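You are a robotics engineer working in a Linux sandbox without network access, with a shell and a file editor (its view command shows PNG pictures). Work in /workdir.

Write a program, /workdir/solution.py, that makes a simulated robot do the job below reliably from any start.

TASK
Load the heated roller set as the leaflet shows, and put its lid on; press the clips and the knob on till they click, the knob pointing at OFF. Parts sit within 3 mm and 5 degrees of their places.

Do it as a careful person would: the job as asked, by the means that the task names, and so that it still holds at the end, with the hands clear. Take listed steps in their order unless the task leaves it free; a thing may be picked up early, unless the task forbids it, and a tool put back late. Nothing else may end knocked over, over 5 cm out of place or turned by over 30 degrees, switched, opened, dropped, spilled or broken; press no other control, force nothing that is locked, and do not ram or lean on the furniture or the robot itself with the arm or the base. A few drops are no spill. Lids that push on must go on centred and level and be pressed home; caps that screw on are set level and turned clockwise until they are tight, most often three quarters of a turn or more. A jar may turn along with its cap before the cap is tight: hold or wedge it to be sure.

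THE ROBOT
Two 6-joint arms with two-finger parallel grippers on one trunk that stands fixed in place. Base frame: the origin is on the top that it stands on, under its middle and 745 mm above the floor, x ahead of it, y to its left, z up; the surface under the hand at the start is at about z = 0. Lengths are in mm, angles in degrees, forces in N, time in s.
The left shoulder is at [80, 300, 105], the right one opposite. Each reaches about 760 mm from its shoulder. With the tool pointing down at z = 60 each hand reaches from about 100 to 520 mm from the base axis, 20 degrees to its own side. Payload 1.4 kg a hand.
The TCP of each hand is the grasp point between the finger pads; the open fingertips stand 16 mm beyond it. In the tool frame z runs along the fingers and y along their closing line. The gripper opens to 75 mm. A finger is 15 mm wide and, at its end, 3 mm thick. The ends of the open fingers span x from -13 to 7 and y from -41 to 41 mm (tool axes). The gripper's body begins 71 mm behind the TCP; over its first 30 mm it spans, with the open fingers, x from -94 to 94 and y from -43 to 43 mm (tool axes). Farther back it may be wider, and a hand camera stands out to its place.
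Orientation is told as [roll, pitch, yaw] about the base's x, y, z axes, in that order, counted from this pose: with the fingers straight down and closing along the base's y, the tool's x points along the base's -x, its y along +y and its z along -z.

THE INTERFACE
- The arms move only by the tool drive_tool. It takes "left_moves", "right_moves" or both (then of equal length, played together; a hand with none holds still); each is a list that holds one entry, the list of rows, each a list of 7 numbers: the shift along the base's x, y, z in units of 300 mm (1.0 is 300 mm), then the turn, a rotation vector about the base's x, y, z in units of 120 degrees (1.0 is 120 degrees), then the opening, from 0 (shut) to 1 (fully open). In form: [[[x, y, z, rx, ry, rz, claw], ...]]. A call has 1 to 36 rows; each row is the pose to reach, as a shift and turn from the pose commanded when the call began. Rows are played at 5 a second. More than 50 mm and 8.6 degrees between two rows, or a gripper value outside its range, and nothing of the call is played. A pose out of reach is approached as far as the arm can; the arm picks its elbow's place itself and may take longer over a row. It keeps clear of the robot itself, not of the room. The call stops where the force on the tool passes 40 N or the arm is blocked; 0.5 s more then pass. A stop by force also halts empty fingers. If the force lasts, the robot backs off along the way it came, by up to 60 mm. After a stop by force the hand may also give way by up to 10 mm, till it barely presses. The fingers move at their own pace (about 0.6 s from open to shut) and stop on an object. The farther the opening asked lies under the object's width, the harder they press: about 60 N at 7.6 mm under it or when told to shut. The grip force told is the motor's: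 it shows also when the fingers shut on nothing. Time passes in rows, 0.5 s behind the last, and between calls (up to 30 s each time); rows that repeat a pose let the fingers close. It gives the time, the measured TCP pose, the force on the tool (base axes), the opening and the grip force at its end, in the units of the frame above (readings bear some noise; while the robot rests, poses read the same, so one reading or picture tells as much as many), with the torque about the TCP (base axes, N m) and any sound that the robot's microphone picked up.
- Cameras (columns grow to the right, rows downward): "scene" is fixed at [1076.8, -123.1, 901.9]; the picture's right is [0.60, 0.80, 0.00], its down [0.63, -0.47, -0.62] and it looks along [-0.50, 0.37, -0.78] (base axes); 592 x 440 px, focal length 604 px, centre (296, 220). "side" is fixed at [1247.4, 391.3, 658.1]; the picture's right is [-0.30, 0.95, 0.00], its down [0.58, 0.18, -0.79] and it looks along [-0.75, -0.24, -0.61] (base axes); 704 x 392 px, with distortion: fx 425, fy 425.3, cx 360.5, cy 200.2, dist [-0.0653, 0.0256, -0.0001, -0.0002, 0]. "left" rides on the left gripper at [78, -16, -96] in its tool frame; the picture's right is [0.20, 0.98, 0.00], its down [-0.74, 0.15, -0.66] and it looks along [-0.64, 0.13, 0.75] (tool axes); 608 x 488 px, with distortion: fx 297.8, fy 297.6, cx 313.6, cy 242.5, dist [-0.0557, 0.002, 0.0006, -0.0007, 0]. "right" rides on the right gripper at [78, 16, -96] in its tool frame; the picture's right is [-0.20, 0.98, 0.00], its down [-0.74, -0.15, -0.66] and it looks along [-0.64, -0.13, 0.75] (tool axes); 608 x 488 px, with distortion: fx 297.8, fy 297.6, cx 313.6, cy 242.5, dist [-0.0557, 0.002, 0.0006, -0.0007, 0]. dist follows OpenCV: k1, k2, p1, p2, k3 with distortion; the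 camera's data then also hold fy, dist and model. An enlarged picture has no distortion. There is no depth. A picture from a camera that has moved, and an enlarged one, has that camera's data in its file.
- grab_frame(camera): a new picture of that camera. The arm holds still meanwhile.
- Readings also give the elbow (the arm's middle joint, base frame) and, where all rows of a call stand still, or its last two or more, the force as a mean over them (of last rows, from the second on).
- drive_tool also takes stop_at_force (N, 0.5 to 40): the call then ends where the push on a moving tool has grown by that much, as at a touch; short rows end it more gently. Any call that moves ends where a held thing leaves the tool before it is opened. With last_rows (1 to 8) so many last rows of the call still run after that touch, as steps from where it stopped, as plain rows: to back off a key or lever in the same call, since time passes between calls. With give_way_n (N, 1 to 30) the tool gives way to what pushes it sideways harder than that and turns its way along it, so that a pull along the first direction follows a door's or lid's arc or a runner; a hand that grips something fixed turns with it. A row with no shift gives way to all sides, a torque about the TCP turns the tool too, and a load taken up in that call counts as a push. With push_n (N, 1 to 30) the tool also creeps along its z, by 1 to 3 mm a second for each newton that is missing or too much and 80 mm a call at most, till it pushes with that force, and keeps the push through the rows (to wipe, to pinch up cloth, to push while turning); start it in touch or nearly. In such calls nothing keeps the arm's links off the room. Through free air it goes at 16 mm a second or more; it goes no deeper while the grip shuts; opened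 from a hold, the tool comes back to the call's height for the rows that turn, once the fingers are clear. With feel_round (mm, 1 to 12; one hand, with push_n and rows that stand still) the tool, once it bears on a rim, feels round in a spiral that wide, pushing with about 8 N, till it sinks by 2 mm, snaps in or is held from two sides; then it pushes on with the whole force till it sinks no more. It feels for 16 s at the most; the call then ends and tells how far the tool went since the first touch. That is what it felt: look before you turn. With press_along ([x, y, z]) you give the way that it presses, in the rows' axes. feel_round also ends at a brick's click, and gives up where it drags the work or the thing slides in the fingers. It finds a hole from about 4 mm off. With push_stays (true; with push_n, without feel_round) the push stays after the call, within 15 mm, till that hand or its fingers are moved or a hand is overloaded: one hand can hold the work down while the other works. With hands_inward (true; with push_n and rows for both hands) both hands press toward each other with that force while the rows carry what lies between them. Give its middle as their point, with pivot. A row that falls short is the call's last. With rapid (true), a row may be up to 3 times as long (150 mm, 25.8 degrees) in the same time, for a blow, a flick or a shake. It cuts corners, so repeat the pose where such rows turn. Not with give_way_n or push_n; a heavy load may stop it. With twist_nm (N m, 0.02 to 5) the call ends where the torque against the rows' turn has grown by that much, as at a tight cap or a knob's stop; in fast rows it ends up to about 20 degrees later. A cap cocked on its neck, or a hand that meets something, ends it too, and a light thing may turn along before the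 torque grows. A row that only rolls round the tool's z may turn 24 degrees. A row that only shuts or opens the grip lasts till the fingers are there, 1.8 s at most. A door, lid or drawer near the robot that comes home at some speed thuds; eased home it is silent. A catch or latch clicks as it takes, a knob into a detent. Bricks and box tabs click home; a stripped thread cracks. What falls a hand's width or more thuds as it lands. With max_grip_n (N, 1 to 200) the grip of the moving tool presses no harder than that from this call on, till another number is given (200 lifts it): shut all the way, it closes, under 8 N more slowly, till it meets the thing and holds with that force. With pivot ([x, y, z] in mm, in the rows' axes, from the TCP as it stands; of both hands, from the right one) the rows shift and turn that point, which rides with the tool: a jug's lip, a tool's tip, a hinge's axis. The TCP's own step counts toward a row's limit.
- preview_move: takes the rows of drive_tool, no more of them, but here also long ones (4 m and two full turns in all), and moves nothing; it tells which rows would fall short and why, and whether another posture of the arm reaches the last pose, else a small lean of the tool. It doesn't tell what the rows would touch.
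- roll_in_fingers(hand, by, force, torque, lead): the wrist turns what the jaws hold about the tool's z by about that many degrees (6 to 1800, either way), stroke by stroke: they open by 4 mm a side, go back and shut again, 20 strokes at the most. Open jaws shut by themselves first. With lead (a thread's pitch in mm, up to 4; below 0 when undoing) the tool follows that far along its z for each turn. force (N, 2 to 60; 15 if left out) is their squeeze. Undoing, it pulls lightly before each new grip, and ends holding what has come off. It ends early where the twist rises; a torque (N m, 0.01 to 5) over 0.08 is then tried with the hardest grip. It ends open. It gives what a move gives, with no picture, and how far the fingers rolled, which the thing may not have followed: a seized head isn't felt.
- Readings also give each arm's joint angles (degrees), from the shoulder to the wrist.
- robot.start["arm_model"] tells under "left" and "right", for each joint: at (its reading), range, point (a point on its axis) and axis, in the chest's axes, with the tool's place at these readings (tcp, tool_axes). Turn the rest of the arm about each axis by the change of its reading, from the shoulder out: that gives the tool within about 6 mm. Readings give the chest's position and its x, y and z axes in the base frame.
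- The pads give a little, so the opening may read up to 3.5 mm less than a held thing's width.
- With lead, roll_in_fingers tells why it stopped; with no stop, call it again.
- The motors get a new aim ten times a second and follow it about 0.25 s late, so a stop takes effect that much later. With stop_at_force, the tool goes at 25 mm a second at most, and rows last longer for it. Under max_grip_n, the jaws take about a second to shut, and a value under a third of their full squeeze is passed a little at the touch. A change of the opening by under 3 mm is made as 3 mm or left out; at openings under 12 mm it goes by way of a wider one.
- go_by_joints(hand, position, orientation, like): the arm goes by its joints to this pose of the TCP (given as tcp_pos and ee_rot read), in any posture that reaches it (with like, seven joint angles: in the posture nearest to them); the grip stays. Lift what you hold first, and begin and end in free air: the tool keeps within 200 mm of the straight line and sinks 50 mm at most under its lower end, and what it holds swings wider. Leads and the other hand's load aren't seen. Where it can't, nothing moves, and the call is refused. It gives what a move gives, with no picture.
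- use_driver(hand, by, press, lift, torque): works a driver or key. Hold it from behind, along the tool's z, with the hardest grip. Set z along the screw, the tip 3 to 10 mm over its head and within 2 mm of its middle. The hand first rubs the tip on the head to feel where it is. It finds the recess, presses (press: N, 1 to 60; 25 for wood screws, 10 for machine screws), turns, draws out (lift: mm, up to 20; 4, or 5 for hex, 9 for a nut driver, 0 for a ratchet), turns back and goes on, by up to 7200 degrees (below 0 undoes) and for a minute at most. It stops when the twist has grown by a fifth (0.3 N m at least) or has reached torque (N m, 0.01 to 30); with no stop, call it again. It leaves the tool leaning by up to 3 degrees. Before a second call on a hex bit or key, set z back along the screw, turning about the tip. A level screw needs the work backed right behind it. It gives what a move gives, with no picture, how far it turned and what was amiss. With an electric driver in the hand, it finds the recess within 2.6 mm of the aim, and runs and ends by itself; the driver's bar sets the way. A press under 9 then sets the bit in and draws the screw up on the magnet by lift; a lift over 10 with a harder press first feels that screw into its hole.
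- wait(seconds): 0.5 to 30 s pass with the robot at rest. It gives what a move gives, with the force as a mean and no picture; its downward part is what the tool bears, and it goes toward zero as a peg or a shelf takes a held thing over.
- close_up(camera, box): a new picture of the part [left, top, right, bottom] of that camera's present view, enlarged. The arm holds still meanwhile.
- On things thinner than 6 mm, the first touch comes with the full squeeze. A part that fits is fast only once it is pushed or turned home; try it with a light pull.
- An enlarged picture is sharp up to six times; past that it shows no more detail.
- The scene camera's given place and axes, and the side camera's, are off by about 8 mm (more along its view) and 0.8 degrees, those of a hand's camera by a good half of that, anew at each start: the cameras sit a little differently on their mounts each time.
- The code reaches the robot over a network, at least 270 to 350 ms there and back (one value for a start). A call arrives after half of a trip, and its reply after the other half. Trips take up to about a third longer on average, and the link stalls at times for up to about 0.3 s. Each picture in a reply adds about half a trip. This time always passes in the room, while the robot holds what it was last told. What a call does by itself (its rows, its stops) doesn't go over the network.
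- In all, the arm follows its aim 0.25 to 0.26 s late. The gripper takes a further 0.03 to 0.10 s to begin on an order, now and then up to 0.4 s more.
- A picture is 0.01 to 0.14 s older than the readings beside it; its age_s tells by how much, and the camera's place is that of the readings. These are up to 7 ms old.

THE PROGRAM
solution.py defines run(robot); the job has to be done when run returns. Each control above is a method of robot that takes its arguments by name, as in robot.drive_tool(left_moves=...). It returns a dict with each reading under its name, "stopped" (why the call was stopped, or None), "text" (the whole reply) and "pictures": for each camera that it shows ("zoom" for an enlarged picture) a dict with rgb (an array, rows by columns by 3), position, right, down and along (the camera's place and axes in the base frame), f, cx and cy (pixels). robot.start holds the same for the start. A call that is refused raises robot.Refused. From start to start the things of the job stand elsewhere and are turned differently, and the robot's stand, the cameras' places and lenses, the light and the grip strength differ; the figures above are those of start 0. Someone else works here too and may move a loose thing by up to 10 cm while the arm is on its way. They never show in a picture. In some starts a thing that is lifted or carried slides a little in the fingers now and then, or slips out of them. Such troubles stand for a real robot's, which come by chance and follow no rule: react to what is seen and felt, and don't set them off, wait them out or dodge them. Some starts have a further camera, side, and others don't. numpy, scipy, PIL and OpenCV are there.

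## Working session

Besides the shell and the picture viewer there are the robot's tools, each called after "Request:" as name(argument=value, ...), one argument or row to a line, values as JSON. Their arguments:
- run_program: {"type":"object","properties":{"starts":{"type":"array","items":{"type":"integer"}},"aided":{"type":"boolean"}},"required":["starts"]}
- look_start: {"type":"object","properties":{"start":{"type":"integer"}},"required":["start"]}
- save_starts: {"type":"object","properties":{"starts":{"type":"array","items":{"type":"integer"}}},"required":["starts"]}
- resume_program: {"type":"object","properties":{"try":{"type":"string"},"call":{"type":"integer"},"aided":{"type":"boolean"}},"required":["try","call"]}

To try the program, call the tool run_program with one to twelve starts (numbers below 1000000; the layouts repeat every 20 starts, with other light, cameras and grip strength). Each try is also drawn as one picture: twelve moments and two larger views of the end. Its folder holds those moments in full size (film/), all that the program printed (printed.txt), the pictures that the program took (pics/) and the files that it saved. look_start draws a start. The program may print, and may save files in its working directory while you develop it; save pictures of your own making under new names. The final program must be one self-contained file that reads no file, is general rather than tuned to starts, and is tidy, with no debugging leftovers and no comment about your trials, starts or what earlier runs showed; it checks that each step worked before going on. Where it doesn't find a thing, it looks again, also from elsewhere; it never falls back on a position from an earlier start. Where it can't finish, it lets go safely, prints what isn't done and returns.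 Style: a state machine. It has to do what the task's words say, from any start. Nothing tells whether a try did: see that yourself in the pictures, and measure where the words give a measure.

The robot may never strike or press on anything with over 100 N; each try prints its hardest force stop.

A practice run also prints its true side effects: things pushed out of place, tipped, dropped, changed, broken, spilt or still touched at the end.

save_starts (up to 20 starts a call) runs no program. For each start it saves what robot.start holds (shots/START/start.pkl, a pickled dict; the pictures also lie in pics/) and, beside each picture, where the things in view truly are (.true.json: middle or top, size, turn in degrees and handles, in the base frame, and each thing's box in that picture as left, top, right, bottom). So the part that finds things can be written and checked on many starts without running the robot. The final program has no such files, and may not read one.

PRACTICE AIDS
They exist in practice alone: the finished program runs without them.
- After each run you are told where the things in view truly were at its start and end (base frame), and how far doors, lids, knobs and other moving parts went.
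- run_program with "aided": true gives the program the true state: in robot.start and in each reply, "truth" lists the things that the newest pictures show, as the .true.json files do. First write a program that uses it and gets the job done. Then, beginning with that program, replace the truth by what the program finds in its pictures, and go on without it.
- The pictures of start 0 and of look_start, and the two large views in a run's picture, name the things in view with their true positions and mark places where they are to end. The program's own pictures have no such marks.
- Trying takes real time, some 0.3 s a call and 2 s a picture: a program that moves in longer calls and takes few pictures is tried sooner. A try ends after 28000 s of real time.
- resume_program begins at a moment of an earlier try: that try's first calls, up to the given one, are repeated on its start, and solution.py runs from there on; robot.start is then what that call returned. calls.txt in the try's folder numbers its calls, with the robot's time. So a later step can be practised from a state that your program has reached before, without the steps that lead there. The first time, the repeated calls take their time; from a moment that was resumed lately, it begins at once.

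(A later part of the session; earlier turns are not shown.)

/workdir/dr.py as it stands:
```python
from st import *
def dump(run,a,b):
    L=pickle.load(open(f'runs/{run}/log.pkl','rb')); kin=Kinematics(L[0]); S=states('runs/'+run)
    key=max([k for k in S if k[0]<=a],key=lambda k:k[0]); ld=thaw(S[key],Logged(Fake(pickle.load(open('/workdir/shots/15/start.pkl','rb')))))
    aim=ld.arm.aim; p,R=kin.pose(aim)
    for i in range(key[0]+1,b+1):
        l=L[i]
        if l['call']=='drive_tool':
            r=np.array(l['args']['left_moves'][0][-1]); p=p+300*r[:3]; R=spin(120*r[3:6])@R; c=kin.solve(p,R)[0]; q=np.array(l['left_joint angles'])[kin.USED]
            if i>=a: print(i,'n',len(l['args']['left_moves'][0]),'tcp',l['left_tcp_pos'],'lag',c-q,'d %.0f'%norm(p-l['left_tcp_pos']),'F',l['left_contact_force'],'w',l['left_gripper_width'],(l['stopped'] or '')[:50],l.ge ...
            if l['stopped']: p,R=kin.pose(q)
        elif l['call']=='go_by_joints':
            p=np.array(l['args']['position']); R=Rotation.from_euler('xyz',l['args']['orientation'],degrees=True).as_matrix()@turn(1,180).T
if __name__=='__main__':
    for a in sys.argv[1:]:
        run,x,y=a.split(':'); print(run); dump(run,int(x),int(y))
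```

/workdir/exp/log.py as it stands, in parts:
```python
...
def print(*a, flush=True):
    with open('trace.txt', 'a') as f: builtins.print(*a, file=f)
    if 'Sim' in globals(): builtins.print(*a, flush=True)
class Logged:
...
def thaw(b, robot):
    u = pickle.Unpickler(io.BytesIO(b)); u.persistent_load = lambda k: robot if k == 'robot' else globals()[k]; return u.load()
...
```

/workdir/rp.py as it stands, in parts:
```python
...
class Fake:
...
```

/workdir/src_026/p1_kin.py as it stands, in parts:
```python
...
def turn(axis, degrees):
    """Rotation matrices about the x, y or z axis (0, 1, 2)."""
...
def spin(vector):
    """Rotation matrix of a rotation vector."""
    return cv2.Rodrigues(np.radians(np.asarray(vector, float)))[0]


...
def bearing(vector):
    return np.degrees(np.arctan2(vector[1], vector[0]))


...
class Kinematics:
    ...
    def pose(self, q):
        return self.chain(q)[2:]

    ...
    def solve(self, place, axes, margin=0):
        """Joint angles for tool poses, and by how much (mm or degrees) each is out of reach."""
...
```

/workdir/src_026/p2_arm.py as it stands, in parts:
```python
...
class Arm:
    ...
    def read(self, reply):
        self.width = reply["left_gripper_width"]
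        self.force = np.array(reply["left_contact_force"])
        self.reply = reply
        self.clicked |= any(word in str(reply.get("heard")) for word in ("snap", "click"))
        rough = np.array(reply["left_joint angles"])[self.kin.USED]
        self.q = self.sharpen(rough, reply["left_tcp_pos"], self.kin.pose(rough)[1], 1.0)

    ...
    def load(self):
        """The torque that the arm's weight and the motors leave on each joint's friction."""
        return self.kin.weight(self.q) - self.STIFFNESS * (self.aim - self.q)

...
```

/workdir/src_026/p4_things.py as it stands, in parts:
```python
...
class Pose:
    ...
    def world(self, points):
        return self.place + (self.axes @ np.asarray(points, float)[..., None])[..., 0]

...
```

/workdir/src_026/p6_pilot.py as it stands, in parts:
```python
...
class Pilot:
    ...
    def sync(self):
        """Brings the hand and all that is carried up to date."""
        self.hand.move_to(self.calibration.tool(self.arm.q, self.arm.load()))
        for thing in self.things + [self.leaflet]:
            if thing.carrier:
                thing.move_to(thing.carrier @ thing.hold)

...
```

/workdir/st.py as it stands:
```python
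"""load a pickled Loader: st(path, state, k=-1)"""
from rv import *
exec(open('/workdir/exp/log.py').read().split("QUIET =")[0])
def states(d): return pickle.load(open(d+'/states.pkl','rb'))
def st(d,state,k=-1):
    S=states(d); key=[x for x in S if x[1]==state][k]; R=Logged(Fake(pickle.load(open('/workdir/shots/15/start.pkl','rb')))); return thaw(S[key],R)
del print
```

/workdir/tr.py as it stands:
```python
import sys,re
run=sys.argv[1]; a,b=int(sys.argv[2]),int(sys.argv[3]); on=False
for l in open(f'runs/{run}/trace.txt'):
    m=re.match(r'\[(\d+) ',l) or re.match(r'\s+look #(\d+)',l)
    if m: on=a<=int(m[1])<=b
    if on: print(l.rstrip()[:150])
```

```bash
cd /workdir && cat > g1.py <<'EOF'
"""the far pinch: planned against reached"""
from st import *
def lidtruth(L,i,step):
    while 0<=i<len(L):
        for t in L[i].get('truth',[]):
            if 'lid' in t['name']: return i,t['centre'],t['yaw']
        i+=step
for n in sys.argv[1:]:
    run='runs/026_start'+n; L=pickle.load(open(run+'/log.pkl','rb')); S=states(run); keys=sorted(S)
    for k in [k for k in keys if k[1]=='grasp']:
        ld=thaw(S[k],Logged(Fake(pickle.load(open('/workdir/shots/15/start.pkl','rb')))))
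        if not isinstance(ld.part,Lid) or ld.part.place[2]>30: continue
        kin=ld.pilot.kin; lid=ld.part; want=lid@ld.grasp_pose; print(n,k,'lid',lid.place,'truth',lidtruth(L,k[0],-1),'->',lidtruth(L,k[0]+1,1))
        aim=ld.arm.aim; p,R=kin.pose(aim); head=lid.world([0,0,92]); way=turn(2,bearing(lid.place-kin.base))
        for i in range(k[0],k[0]+6):
            l=L[i]
            if l['call']!='drive_tool': break
            if i>k[0]: r=np.array(l['args']['left_moves'][0][-1]); p=p+300*r[:3]; R=spin(120*r[3:6])@R
            c=kin.solve(p,R)[0]; ld.arm.read(l); ld.arm.aim=c; ld.pilot.sync(); h=ld.hand
            print('   ',i,'tip-head (r,side,z)',(h.world([0,0,16])-head)@way,'lean %.1f'%np.degrees(np.arccos(-h.axes[2,2])),'lag',c-ld.arm.q,'F',l['left_contact_force'],'w',l['left_gripper_width'],(l['stopped'] or '')[:20],l.get('heard') or '')
            if l['stopped'] or l['left_gripper_width']<32: break
EOF
timeout 300 python3 g1.py 40 41 43 44 45 46 48 49 51 | cut -c1-190
```

```text
40 (468, 'grasp') lid [817.  167.1   9.4] truth (468, [827.0, 166.0, 57.0], -89.0) -> (469, [827.0, 166.0, 57.0], -89.0)
    468 tip-head (r,side,z) [  4.1  -0.3 -10.1] lean 81.3 lag [ 0.1 -1.1  0.5 -0.2  0.2 -0.2] F [10.8, -2.7, -1.1] w 41.0  
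    469 tip-head (r,side,z) [ 3.  -0.1 -1.2] lean 81.8 lag [ 0.1  0.5 -1.3  0.5  0.2 -0. ] F [-12.3, 1.6, -1.2] w 41.0  
    470 tip-head (r,side,z) [4.2 0.2 5.2] lean 82.5 lag [ 0.1  0.3 -0.1  0.2  0.1 -0.2] F [-1.0, -0.3, 0.8] w 25.9  
41 (459, 'grasp') lid [825.7 175.4  10. ] truth (459, [828.0, 175.0, 57.0], -90.0) -> (460, [828.0, 175.0, 57.0], -90.0)
    459 tip-head (r,side,z) [ 0.9 -0.9 -7.8] lean 82.0 lag [ 0.1 -1.9  1.  -0.2  0.1 -0.2] F [7.1, -0.7, -1.4] w 41.2  
    460 tip-head (r,side,z) [ 1.   0.2 18.2] lean 83.9 lag [ 0.1  0.   0.9  0.1  0.  -0.1] F [-0.8, -0.1, -0.8] w 41.2  
    461 tip-head (r,side,z) [-0.1 -0.3  8.8] lean 82.4 lag [ 0.1 -0.6  1.5 -0.9  0.3 -0. ] F [4.4, -0.1, 0.5] w 41.2  
    462 tip-head (r,side,z) [-0.7  2.2 -7.8] lean 80.8 lag [ 0.2 -1.3  0.7 -1.  -0.1  0. ] F [8.1, -1.3, -0.6] w 41.2  
    463 tip-head (r,side,z) [ -1.1   1.2 -12.5] lean 80.5 lag [ 0.1 -0.9 -1.  -0.1 -0.   0. ] F [2.1, -0.3, 0.1] w 19.2  
43 (485, 'grasp') lid [821.9 164.9   9.6] truth (485, [823.0, 168.0, 57.0], -89.0) -> (486, [823.0, 168.0, 57.0], -89.0)
    485 tip-head (r,side,z) [ 3.6  0.5 -3.4] lean 83.3 lag [-0.  -0.9  0.4 -0.6 -0.  -0. ] F [4.3, -0.9, -0.9] w 40.9  
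    486 tip-head (r,side,z) [4.5 0.6 2.6] lean 84.1 lag [ 0.  -0.9  0.9 -0.3  0.1 -0. ] F [-3.0, 0.1, -0.8] w 40.9  
    487 tip-head (r,side,z) [ 4.5 -0.3  2.8] lean 84.0 lag [ 0.  -1.   1.2 -0.5  0.2 -0.1] F [-9.3, 1.6, -1.2] w 26.4  
44 (565, 'grasp') lid [818.6 174.2  11.1] truth (565, [827.0, 167.0, 57.0], -88.0) -> (566, [827.0, 167.0, 57.0], -88.0)
    565 tip-head (r,side,z) [ 6.2 -0.7 17.3] lean 84.0 lag [ 0.1 -0.9  2.7 -0.7  0.1 -0.2] F [-9.3, 0.7, 0.7] w 41.0  
    566 tip-head (r,side,z) [ 4.3 -0.4 15.5] lean 82.7 lag [ 0.  -1.1  3.8 -2.5  0.2  0.4] F [-5.7, 2.0, 1.1] w 41.0  
    567 tip-head (r,side,z) [  2.9   0.1 -16.5] lean 79.6 lag [-0.  -1.3 -0.1 -0.6 -0.2  0.2] F [-8.0, 1.9, -2.0] w 41.0  
    568 tip-head (r,side,z) [  2.6   0.7 -22.5] lean 79.0 lag [ 0.1 -2.3  1.1 -1.6  0.2  0.2] F [-16.2, 3.1, -2.7] w 41.0  
    569 tip-head (r,side,z) [  3.5  -0.5 -15.9] lean 79.6 lag [ 0.1 -2.7  2.8 -2.2  0.2  0.2] F [-7.7, 1.7, -1.8] w 0.0  
44 (581, 'grasp') lid [828.5 172.5  12.1] truth (581, [834.0, 166.0, 57.0], -88.0) -> (582, [834.0, 166.0, 57.0], -88.0)
    581 tip-head (r,side,z) [-1.5 -0.5  7.1] lean 84.6 lag [-0.  -1.   1.6 -1.3 -0.2  0. ] F [-1.1, 0.9, 0.0] w 42.9  
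    582 tip-head (r,side,z) [-1.7  0.4 -5.1] lean 83.4 lag [-0.  -1.6  1.1 -1.1 -0.3  0.2] F [0.8, -0.1, -1.7] w 42.9  
    583 tip-head (r,side,z) [-1.3  0.8  7.8] lean 84.3 lag [ 0.1 -1.2  2.1 -1.7 -0.   0.2] F [6.8, -0.9, -1.1] w 42.9  
    584 tip-head (r,side,z) [ -2.    1.  -10.4] lean 82.6 lag [ 0.1 -1.8  0.6 -0.9  0.1  0.2] F [2.4, -1.4, -1.2] w 42.9  
    585 tip-head (r,side,z) [-1.9 -1.3 -9.5] lean 82.8 lag [ 0.  -1.5  0.1 -0.5  0.2  0.2] F [7.3, -1.5, -2.1] w 0.0  
44 (595, 'grasp') lid [840.3 171.8  12.4] truth (595, [841.0, 165.0, 57.0], -87.0) -> (596, [841.0, 165.0, 57.0], -87.0)
    595 tip-head (r,side,z) [-9.6 -0.7 14.5] lean 87.8 lag [ 0.  -9.7 19.9 -9.8  0.  -0.1] F [-9.3, 1.4, -3.0] w 42.9  
    596 tip-head (r,side,z) [-6.7  0.6 12.3] lean 87.9 lag [ 0.2  2.9  7.8  3.8  0.4 -0.3] F [-0.3, -0.1, 12.6] w 42.9  
    597 tip-head (r,side,z) [-11.1   1.5 -11.2] lean 83.7 lag [ 0.2 -2.2  9.5 -2.5  0.3 -0. ] F [-3.8, 0.6, 4.4] w 42.9  
    598 tip-head (r,side,z) [-12.1   0.6 -12.2] lean 83.6 lag [ 0.1 -3.1 13.  -3.7  0.2 -0.2] F [-8.8, 1.3, 3.5] w 42.9  
    599 tip-head (r,side,z) [-11.7   0.7 -11.8] lean 83.8 lag [ 0.1 -3.  12.7 -3.4  0.1 -0.2] F [1.9, -0.5, 6.3] w 0.0  
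44 (625, 'grasp') lid [834.1 171.6  11.5] truth (625, [841.0, 165.0, 57.0], -87.0) -> (626, [841.0, 165.0, 57.0], -87.0)
    625 tip-head (r,side,z) [-3.6 -1.4  6.2] lean 86.5 lag [ 0.2 -0.4 -0.1 -0.2  0.8 -0.8] F [-6.5, 1.2, -0.9] w 42.9  
    626 tip-head (r,side,z) [-3.1  2.  -5. ] lean 85.8 lag [ 0.1 -1.5  0.6 -0.7 -0.1 -0. ] F [-0.2, 0.1, -1.0] w 42.9 stopped in row 4 (le 
44 (640, 'grasp') lid [834.3 170.9  11.5] truth (640, [841.0, 165.0, 57.0], -87.0) -> (641, [841.0, 165.0, 57.0], -87.0)
    640 tip-head (r,side,z) [-3.5 -0.6 -5.2] lean 85.6 lag [ 0.  -1.2  0.6 -0.7  0.  -0.1] F [8.9, -1.8, -2.0] w 42.9  
    641 tip-head (r,side,z) [-3.6  0.3  8.2] lean 86.8 lag [ 0.1  0.3 -0.7  0.4  0.3  0. ] F [-4.4, 1.4, -0.4] w 42.9  
    642 tip-head (r,side,z) [-2.3  0.4  6.5] lean 86.9 lag [ 0.1 -1.5  2.8 -1.4  0.3  0. ] F [3.4, -0.9, -0.5] w 42.9  
    643 tip-head (r,side,z) [-5.6 -0.4 -0.8] lean 84.6 lag [ 0.   0.  -0.6 -1.2  0.1  0. ] F [-20.1, 3.3, -0.5] w 42.9  
    644 tip-head (r,side,z) [-5.5 -0.3 -1. ] lean 84.6 lag [ 0.  -0.  -0.5 -1.2  0.1  0.1] F [-20.2, 3.5, -0.3] w 0.0  
44 (656, 'grasp') lid [833.5 170.5  11.3] truth (656, [841.0, 165.0, 57.0], -87.0) -> (657, [841.0, 165.0, 57.0], -87.0)
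    656 tip-head (r,side,z) [-1.9 -0.6  3.7] lean 87.2 lag [ 0.1 -1.   0.4  1.1  0.2 -0.1] F [8.1, -0.6, -0.3] w 42.9  
    657 tip-head (r,side,z) [-4.3  0.1 -0.2] lean 85.7 lag [ 0.  -0.  -0.9  0.2 -0.2  0.2] F [-6.7, 1.5, -1.0] w 42.9  
    658 tip-head (r,side,z) [-3.2 -0.9 -1.1] lean 86.2 lag [-0.  -0.5 -0.6  0.9 -0.1  0.2] F [7.8, -0.7, -0.8] w 0.0  
44 (670, 'grasp') lid [840.4 170.8  11.2] truth (670, [847.0, 164.0, 57.0], -87.0) -> (671, [847.0, 164.0, 57.0], -87.0)
    670 tip-head (r,side,z) [-9.5  0.1 -1.4] lean 86.1 lag [ 0.  -0.3 -1.2  1.1 -0.2  0.1] F [7.9, -1.1, -0.9] w 42.9  
    671 tip-head (r,side,z) [-9.6  0.1 -3.3] lean 85.9 lag [ 0.  -0.3 -1.5  1.3 -0.2  0. ] F [3.8, -0.6, -0.4] w 0.0  
44 (683, 'grasp') lid [841.  170.3  11.7] truth (683, [847.0, 164.0, 57.0], -87.0) -> (684, [847.0, 164.0, 57.0], -87.0)
    683 tip-head (r,side,z) [-5.5 -1.1  9.6] lean 89.6 lag [ 0.  -2.1  3.6 -0.3  0.1 -0.1] F [6.3, -0.2, -0.7] w 42.9  
    684 tip-head (r,side,z) [-8.7 -0.  13.5] lean 88.0 lag [ 0.1  0.2  0.6 -0.8 -0.  -0. ] F [-22.0, 4.3, -0.4] w 42.9  
    685 tip-head (r,side,z) [ -9.5   0.9 -14.5] lean 85.2 lag [ 0.1 -1.2  0.4 -1.7  0.1 -0.1] F [-6.9, 1.8, 1.9] w 42.9 stopped in row 5 (le 
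44 (698, 'grasp') lid [841.7 170.2  10.9] truth (698, [847.0, 164.0, 57.0], -87.0) -> (699, [847.0, 164.0, 57.0], -87.0)
    698 tip-head (r,side,z) [-9.2  0.6 12.2] lean 89.2 lag [ 0.   0.3  0.2  0.2 -0.3  0.2] F [-14.2, 2.4, 1.1] w 42.9  
    699 tip-head (r,side,z) [-10.2  -1.  -19.9] lean 85.7 lag [-0.  -2.1  1.4 -1.9 -0.1  0.1] F [13.8, -1.9, -2.2] w 42.9  
    700 tip-head (r,side,z) [-11.3  -1.1  -7.3] lean 86.7 lag [ 0.   0.2 -2.1  0.9  0.2  0.1] F [3.8, -1.1, -0.3] w 42.9  
    701 tip-head (r,side,z) [-10.4   0.9  -1.7] lean 87.8 lag [ 0.1 -0.1 -0.2 -0.5 -0.1  0.1] F [-10.9, 1.4, 0.4] w 42.9  
    702 tip-head (r,side,z) [-9.7  0.3  6.4] lean 88.8 lag [ 0.1  0.1  0.1  0.   0.1 -0. ] F [-11.3, 2.3, -0.4] w 0.0  
45 (480, 'grasp') lid [820.1 167.3   9.8] truth (480, [820.0, 162.0, 57.0], -91.0) -> (481, [820.0, 162.0, 57.0], -91.0)
    480 tip-head (r,side,z) [ 2.5 -2.7 -5. ] lean 81.7 lag [-0.1  1.  -3.2  1.5 -0.1  0. ] F [-7.3, 2.4, -1.0] w 41.1  
    481 tip-head (r,side,z) [ 3.5 -0.3 -5.1] lean 82.6 lag [ 0.   0.2 -1.9  1.4 -0.  -0. ] F [11.9, -2.0, -0.3] w 41.1  
    482 tip-head (r,side,z) [ 5.1  2.8 17.1] lean 85.1 lag [ 0.2  0.7  0.   0.9 -0.1 -0.1] F [-13.6, 2.5, -0.3] w 41.1  
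    483 tip-head (r,side,z) [ 6.4 -0.2 10.1] lean 84.0 lag [ 0.1 -1.5  4.  -1.6 -0.  -0. ] F [-3.2, 0.7, 0.0] w 41.1  
    484 tip-head (r,side,z) [7.  0.5 9.5] lean 84.4 lag [ 0.1 -1.5  3.5 -0.6  0.  -0. ] F [-2.3, 0.8, -0.2] w 0.0  
45 (495, 'grasp') lid [819.6 168.6   9.8] truth (495, [820.0, 162.0, 57.0], -91.0) -> (496, [820.0, 162.0, 57.0], -91.0)
    495 tip-head (r,side,z) [3.3 0.4 1.5] lean 82.5 lag [ 0.1  1.2 -2.9  1.9  0.2 -0.1] F [-1.6, 1.1, -0.3] w 43.0  
    496 tip-head (r,side,z) [ 3.1 -0.5  1.5] lean 82.4 lag [ 0.   1.3 -2.9  1.9  0.1 -0.1] F [2.5, -1.2, 0.8] w 26.5  
46 (504, 'grasp') lid [820.4 149.9   9.8] truth (504, [822.0, 154.0, 57.0], -92.0) -> (505, [822.0, 154.0, 57.0], -92.0)
    504 tip-head (r,side,z) [ -1.8  -0.7 -10.9] lean 81.1 lag [-0.   0.6 -2.7  1.4 -0.1 -0.2] F [-1.1, 0.0, -1.8] w 40.9  
    505 tip-head (r,side,z) [-2.7  0.9  0.6] lean 82.4 lag [ 0.1  1.9 -3.5  1.6 -0.  -0.1] F [7.9, -2.0, 0.7] w 40.9  
    506 tip-head (r,side,z) [ -3.8   0.7 -10.9] lean 81.5 lag [ 0.1  0.8 -2.  -0.2 -0.1 -0.1] F [0.1, 0.0, 1.7] w 40.9 stopped in row 3 (le 
46 (520, 'grasp') lid [820.1 150.8   9.4] truth (520, [822.0, 154.0, 57.0], -92.0) -> (521, [822.0, 154.0, 57.0], -92.0)
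    520 tip-head (r,side,z) [ -1.8  -0.6 -13.1] lean 80.3 lag [ 0.  -0.8  0.7 -1.1 -0.   0. ] F [6.6, -1.7, -0.9] w 43.1  
    521 tip-head (r,side,z) [ -1.2  -1.2 -12.3] lean 80.7 lag [-0.  -0.6 -0.2  0.1 -0.  -0.1] F [-1.1, 0.1, -1.4] w 43.1  
    522 tip-head (r,side,z) [-1.7  1.   3.1] lean 82.1 lag [ 0.1  1.3 -2.4  1.4 -0.1 -0.1] F [7.4, -1.3, 0.7] w 43.1  
    523 tip-head (r,side,z) [-1.7 -0.6 -5.6] lean 81.8 lag [ 0.   0.3 -1.5  0.8 -0.1 -0.2] F [6.6, -1.5, 0.0] w 43.1  
    524 tip-head (r,side,z) [-1.7 -2.  -5.2] lean 81.9 lag [-0.1  0.4 -1.5  0.8 -0.  -0.2] F [9.9, -1.0, 0.2] w 26.0  
48 (537, 'grasp') lid [817.3 161.1   9.9] truth (537, [823.0, 166.0, 57.0], -91.0) -> (538, [823.0, 166.0, 57.0], -91.0)
    537 tip-head (r,side,z) [ 5.4 -0.6 10.3] lean 83.4 lag [-0.  -0.1  0.7  0.3  0.1  0. ] F [-2.6, 1.0, -0.5] w 41.0  
    538 tip-head (r,side,z) [ 3.2 -0.1 -4.5] lean 81.5 lag [-0.   0.1 -1.6  0.9 -0.1  0.1] F [2.8, -0.3, -1.2] w 41.0  
    539 tip-head (r,side,z) [ 4.1 -0.  -7.5] lean 81.9 lag [-0.  -0.4 -0.9  0.8 -0.   0.2] F [8.3, -1.9, -0.5] w 41.0  
    540 tip-head (r,side,z) [ 3.7  0.8 -7. ] lean 81.9 lag [ 0.  -0.3 -0.7  0.5 -0.1  0.1] F [-8.2, 1.5, 0.3] w 41.0  
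    541 tip-head (r,side,z) [ 3.3  0.4 -5.8] lean 81.6 lag [ 0.1 -0.4 -0.  -0.4  0.   0. ] F [-3.9, 0.9, -0.5] w 26.5  
49 (487, 'grasp') lid [807.8 149.1  11.6] truth (487, [819.0, 163.0, 57.0], -91.0) -> (488, [819.0, 162.0, 57.0], -91.0)
    487 tip-head (r,side,z) [ 3.7  0.7 -3.9] lean 79.7 lag [ 0.  -0.5  0.1 -0.3  0.1 -0.1] F [10.9, -2.6, 0.2] w 40.8  
    488 tip-head (r,side,z) [ 2.9  1.  -6.5] lean 79.3 lag [ 0.  -0.3 -0.6 -0.1  0.  -0.1] F [-1.7, 0.9, 0.2] w 26.7  
51 (560, 'grasp') lid [838.5 162.9  10.5] truth (560, [828.0, 164.0, 57.0], -92.0) -> (561, [828.0, 164.0, 57.0], -92.0)
    560 tip-head (r,side,z) [ -8.4   0.8 -13.8] lean 84.9 lag [-0.  -0.9 -0.9  0.2 -0.4  0.1] F [-5.7, 0.9, -2.1] w 40.8  
    561 tip-head (r,side,z) [-7.3  1.2  2.6] lean 86.6 lag [ 0.  -0.7  0.5  0.3 -0.1  0. ] F [0.0, 0.1, -1.0] w 40.8  
    562 tip-head (r,side,z) [-7.3 -0.1  1.4] lean 86.3 lag [-0.  -0.8  0.6 -0.1 -0.1  0. ] F [1.8, -0.3, -0.6] w 40.8  
    563 tip-head (r,side,z) [-7.8 -0.1  1.6] lean 86.3 lag [-0.  -0.1 -0.8  0.5 -0.2  0. ] F [0.8, 0.0, -1.0] w 0.0  
51 (575, 'grasp') lid [840.3 162.6  10.6] truth (575, [830.0, 163.0, 57.0], -92.0) -> (576, [830.0, 163.0, 57.0], -92.0)
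    575 tip-head (r,side,z) [-9.8  0.2  2.3] lean 87.6 lag [ 0.   1.3 -2.8  0.8 -0.1  0.1] F [-5.1, 0.7, -0.5] w 42.8  
    576 tip-head (r,side,z) [-10.4  -1.5  -3.1] lean 88.1 lag [-0.1  1.1 -3.3  1.2 -0.   0. ] F [4.7, -0.9, -0.6] w 42.8  
    577 tip-head (r,side,z) [-7.3  0.5 -1.8] lean 88.5 lag [ 0.1 -1.3  2.4 -1.6  0.2  0.1] F [2.4, -0.3, -1.3] w 42.8  
    578 tip-head (r,side,z) [-8.4 -0.1  1.1] lean 88.1 lag [-0.   0.3 -0.9  0.5 -0.   0.1] F [2.7, -2.0, -0.4] w 42.8  
    579 tip-head (r,side,z) [-8.4  0.   1.7] lean 88.2 lag [-0.   0.4 -1.1  0.7 -0.   0.1] F [3.1, -0.9, -0.2] w 0.0  
```

```bash
cd /workdir; python3 tr.py 026_start42 18 100 | cut -c1-150 | head -70; python3 dr.py 026_start42:50:66 | cut -c1-200
```

```text
  look #18 due seen 258.0 0.95 2.5 at [467.  115.1 127.6] lean 12 heading -10
[18 32s] search
  look #20 due seen 173.0 0.98 1.0 at [472.2 275.4 109. ] lean 10 heading -71
  look #22 due seen 238.0 0.95 0.8 at [578.7 306.9 132.4] lean 31 heading -40
    fit clip [636.4 368.    9. ] 0.22 1.35 moved [0. 0. 0.]
    fit clip [636.4 371.    9. ] 0.23 1.25 moved [0. 0. 0.]
  look #24 due seen 200.0 0.98 0.1 at [547.3 228.4 219.7] lean 40 heading -20
  look #26  seen 40.0 0.98 0.9 at [306.8 235.  146.2] lean 0 heading -122
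  look #28 due seen 131.0 0.92 0.7 at [225.4 238.8 146.7] lean 0 heading -93
[28 66s] choose
[28 66s] approach
  look #30   0.0 0.0 0.0 at [340.3 261.8 101. ] lean 56 heading -78
[30 72s] choose
[30 72s] approach
  look #32   0.0 0.0 0.0 at [341.  261.4  99.7] lean 56 heading -77
  look #34   0.0 0.0 0.0 at [339.8 259.9  62.1] lean 56 heading -81
[34 78s] grasp
[36 83s] carry
  look #38 due seen 108.0 0.96 0.4 at [593.   95.9 168. ] lean 55 heading -21
    fit large roller [591.6  96.  114.7] 1.00 0.72 moved [-2.1  0.5 -0.1]
    fit large roller [591.9  96.  114.9] 1.00 0.72 moved [-1.9  0.5  0.1]
[38 89s] align
  look #40   32.0 0.0 0.0 at [660.5  71.5 157.1] lean 55 heading -21
    fit large roller [659.4  71.4 103.9] 1.00 0.72 moved [ 0.1 -0.   0.1]
    fit large roller [659.6  71.4 104. ] 1.00 0.72 moved [ 0.3 -0.1  0.2]
[44 100s] insert
inserted [ 0.6  0.9 29.1] 16.0
[46 105s] release
[48 108s] verify
  look #49   20.0 0.0 0.0 at [660.7  70.7 164.8] lean 57 heading -21
    fit large roller [660.1  70.5  51. ] 1.00 0.90 moved [-1.2 -0.4 -0.2]
seated large roller 1.0 0.9 [-1.2 -0.4 -0.2] [0.3 0.2 0. ]
[49 108s] choose
[49 108s] approach
  look #51   0.0 0.0 0.0 at [272.4 193.5 100.2] lean 48 heading 10
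  look #53   0.0 0.0 0.0 at [274.2 195.2  62.1] lean 48 heading 10
[53 117s] grasp
[57 125s] carry
STOPPED 58 stopped in row 6 (left hand): the held thing left the tool; the commanded pose is now the measured one
carry: the arm was stopped: stopped in row 6 (left hand): the held thing left the tool; the commanded pose is now the measured one
[58 128s] recover
[60 131s] search
  look #64   0.0 0.0 0.0 at [292.9 243.1 142.4] lean 11 heading -35
  look #66  seen 52.0 0.88 0.4 at [213.9 251.6 145.5] lean 12 heading -53
  look #68 due seen 156.0 0.85 3.0 at [304.2 110.1 141.4] lean 12 heading -35
  look #70 due seen 140.0 0.81 7.6 at [213.7 121.3 145.7] lean 12 heading -54
  look #72 due seen 280.0 0.95 0.3 at [388.7  46.7 127.7] lean 32 heading -20
  look #74 due seen 205.0 0.95 0.8 at [436.6 293.6 135.9] lean 21 heading -35
    fit clip [495.9 367.2   9. ] 0.45 1.28 moved [0. 0. 0.]
    fit clip [491.4 365.7   9. ] 0.42 1.27 moved [0. 0. 0.]
  look #76 due seen 231.0 0.97 2.6 at [553.4 292.  115.5] lean 42 heading -20
    fit lid [809.1 167.2   9. ] 0.29 0.93 moved [0. 0. 0.]
  look #78 due seen 182.0 0.98 4.9 at [533.2 137.4 203.5] lean 44 heading 0
[78 166s] choose
[78 166s] approach
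  look #80   3.0 0.0 0.0 at [339.8  63.8 101.2] lean 48 heading 19
[80 171s] choose
[80 171s] approach
  look #82   5.0 0.0 0.0 at [341.4  62.8 100.8] lean 48 heading 10
    fit knob [419.4 267.2   9. ] 0.44 0.59 moved [0. 0. 0.]
  look #84   0.0 0.0 0.0 at [340.4  63.3  60.3] lean 48 heading 9
[84 177s] grasp
[86 181s] carry
  look #88 due seen 174.0 0.87 0.2 at [551.7  87.5 165.8] lean 46 heading -21
    fit large roller [550.5  87.1 114.1] 0.42 0.47 moved [0. 0. 0.]
    fit large roller [550.5  87.1 114.1] 0.48 0.62 moved [0. 0. 0.]
carry: the large roller is not between the fingers as it should be
[88 186s] recover
[89 188s] carry
  look #91 due seen 159.0 0.86 0.8 at [557.   88.6 172. ] lean 48 heading -20
026_start42
50 n 19 tcp [273.7, 190.8, 99.7] lag [ 0.2  0.4 -0.6 -0.2  0.1 -0.1] d 4 F [-0.6, 1.2, 0.1] w 48.8  
52 n 9 tcp [274.9, 192.2, 61.2] lag [ 0.1 -0.3  0.  -0.5  0.1 -0.1] d 3 F [-1.1, -0.4, -1.6] w 48.8  
54 n 5 tcp [276.7, 192.1, 62.3] lag [-0.   0.2 -0.3  0.2 -0.   0.2] d 1 F [-1.7, 1.6, -0.3] w 48.8  
55 n 5 tcp [276.6, 192.5, 59.5] lag [ 0.  -0.2 -0.2  0.   0.  -0.1] d 3 F [0.0, -1.0, -0.3] w 48.8  
56 n 1 tcp [276.5, 192.4, 59.6] lag [-0.1 -0.2 -0.2  0.   0.  -0.1] d 3 F [0.8, -1.0, -0.1] w 32.0  
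57 n 8 tcp [275.5, 193.3, 84.5] lag [-0.1  0.2 -0.5 -0.2  0.2  0.4] d 4 F [0.4, 2.0, -2.4] w 32.0  
58 n 19 tcp [291.4, 177.8, 133.5] lag [-18.7  54.9 -61.8  -7.  -30.1 -35. ] d 288 F [-0.5, -0.2, -0.3] w 0.0 stopped in row 6 (left hand): the held thing left  
59 n 1 tcp [291.4, 177.8, 133.4] lag [ 0. -0.  0.  0.  0.  0.] d 0 F [-0.5, 0.4, 0.3] w 5.9  
60 n 6 tcp [291.7, 178.2, 149.6] lag [ 0.  -0.3 -0.2  0.1  0.   0.1] d 3 F [0.2, 0.6, -0.5] w 5.9  
61 n 5 tcp [291.8, 178.1, 149.7] lag [ 0.  -0.4 -0.1 -0.   0.   0. ] d 3 F [0.0, 0.9, -0.9] w 5.9  
63 n 15 tcp [296.8, 240.6, 142.9] lag [ 0.1 -0.4 -0.2 -0.2  0.   0.3] d 3 F [-1.2, -0.2, -2.3] w 5.9  
65 n 10 tcp [217.7, 249.2, 146.3] lag [-0.1  0.4 -0.2 -0.3 -0.2  0.1] d 2 F [-1.3, -0.2, -1.8] w 5.9  
```

```bash
cd /workdir && grep -n -m1 -B25 -A12 'clip is out of reach' runs/026_start50/trace.txt | cut -c1-150; tail -12 runs/026_start47/trace.txt | head -4 | cut -c1-150;  head -14 runs/026_start47/trace.txt | cut -c1-150
```

```text
341-[369 749s] grasp
342-[371 754s] carry
343-  look #373 due seen 80.0 0.78 1.8 at [379.9 109.8 129.4] lean 44 heading 0
344-    fit clip [383.  109.8  98.5] 0.88 0.80 moved [-0.3 -0.1  0. ]
345-    fit clip [380.6 109.8  99. ] 0.90 0.80 moved [-2.8 -0.1  0.5]
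346-[374 760s] align
347-  look #376 due seen 86.0 0.84 1.0 at [429.4 114.2 110.6] lean 45 heading -0
348-    fit clip [430.5 114.2  80.2] 0.88 0.80 moved [-2.4  0.1  0.5]
349-    fit clip [430.2 113.9  80.3] 0.89 0.78 moved [-2.7 -0.2  0.5]
350-[380 771s] insert
351-inserted [-2.3 -0.5 11.7] 8.0
352-[382 776s] release
353-[384 779s] press
354-  look #386  seen 70.0 0.87 3.4 at [432.  111.9 114.3] lean 13 heading -2
355-    fit clip [433.8 112.   49.6] 0.94 0.88 moved [ 0.2  0.6 -1.6]
356-seated clip 0.94 0.88 [ 0.2  0.6 -1.6] [0.3 0.1 0.2]
357-pushed 12 [-3.1  2.2  8.6] [ 0.7 -1.4  3.3] False
358-SOUND 394 snap
359-pushed 22 [ 1.8 -0.8 19.9] [0.9 0.1 1.7] True
360-[395 800s] release
361-[397 803s] verify
362-  look #398 due seen 74.0 0.82 0.8 at [433.8 110.9 118.8] lean 14 heading -2
363-    fit clip [432.9 112.   49.1] 0.87 0.87 moved [-0.6  0.5 -2.1]
364-seated clip 0.87 0.87 [-0.6  0.5 -2.1] [-0.6  0.2  0.7]
365-[398 803s] choose
366:choose: the clip is out of reach
367-[398 803s] recover
368-[400 808s] search
369-  look #402 due seen 166.0 0.9 2.9 at [437.2 294.5 142.2] lean 22 heading -34
370-[402 811s] choose
371-choose: the clip is out of reach
372-[402 811s] recover
373-[404 818s] search
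374-  look #406 due seen 133.0 0.87 2.0 at [472.6 293.3 110.2] lean 20 heading -83
375-  look #408 due seen 220.0 0.87 0.7 at [577.8 334.5 120.9] lean 41 heading -54
376-  look #410 due seen 193.0 0.89 0.6 at [309.6 261.  148.3] lean 10 heading -95
377-[410 835s] choose
378-choose: the clip is out of reach
                                                                       ~^^^^^^
  File "solution.py", line 1454, in search
    view = self.pilot.look_at(np.array([x, y, 30]), heading + swing, lean + abs(swing) / 3,
                              distance)
[0 0s] find_heater
[4 6s] calibrate
  look #6 due seen 319.0 0.93 3.4 at [491.  135.6 169.5] lean 28 heading -41
  look #8 due seen 312.0 0.95 2.6 at [493.4 137.2 160.5] lean 22 heading -57
  look #10 due seen 277.0 0.93 5.0 at [472.5 145.6 145.9] lean 44 heading -30
  look #12 due seen 237.0 0.89 2.5 at [486.3 105.4 123.6] lean 55 heading -10
  look #14 due seen 312.0 0.98 5.3 at [471.3  74.3 167.5] lean 25 heading 11
  look #16 due seen 284.0 0.96 7.7 at [487.7  86.8 123.8] lean 23 heading 26
  look #18 due seen 268.0 0.96 4.2 at [452.8  97.1 127. ] lean 13 heading -11
[18 33s] search
  look #20 due seen 257.0 0.95 1.8 at [452.4 289.7 140.3] lean 10 heading -59
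Traceback (most recent call last):
  File "solution.py", line 1978, in inner
    try: return state()
```

```bash
cd /workdir && ls && wc -l src/*.py
```

```text
V.pkl
V2.pkl
an1.py
an2.py
ba.py
ba2.py
c1.py
c2.py
c3.py
c4.py
c5.py
dr.py
dry.py
e1.py
e2.py
e3.py
e4.py
e5.py
e6.py
e7.py
ed.py
exp
fit2.py
fit3.py
fitarm.py
g1.py
geo.py
kin.py
l1.py
l2.py
l3.py
l4.py
l5.py
lidr.py
mk.sh
mocks.sh
mont.py
ms.py
pics
replay.py
rp.py
runs
rv.py
shots
sim.py
solution.py
src
src_025
src_026
st.py
start0
t1.py
t2.py
t3.py
t_clip.py
tr.py
trk.pkl
trk.py
tx.py
tx2.py
tx3.py
tx4.py
v
vis0.py
xlib.py
  131 src/p1_kin.py
  133 src/p2_arm.py
  251 src/p3_vision.py
  328 src/p4_things.py
  204 src/p5_calibration.py
  280 src/p6_pilot.py
  603 src/p7_task.py
 1930 total
```

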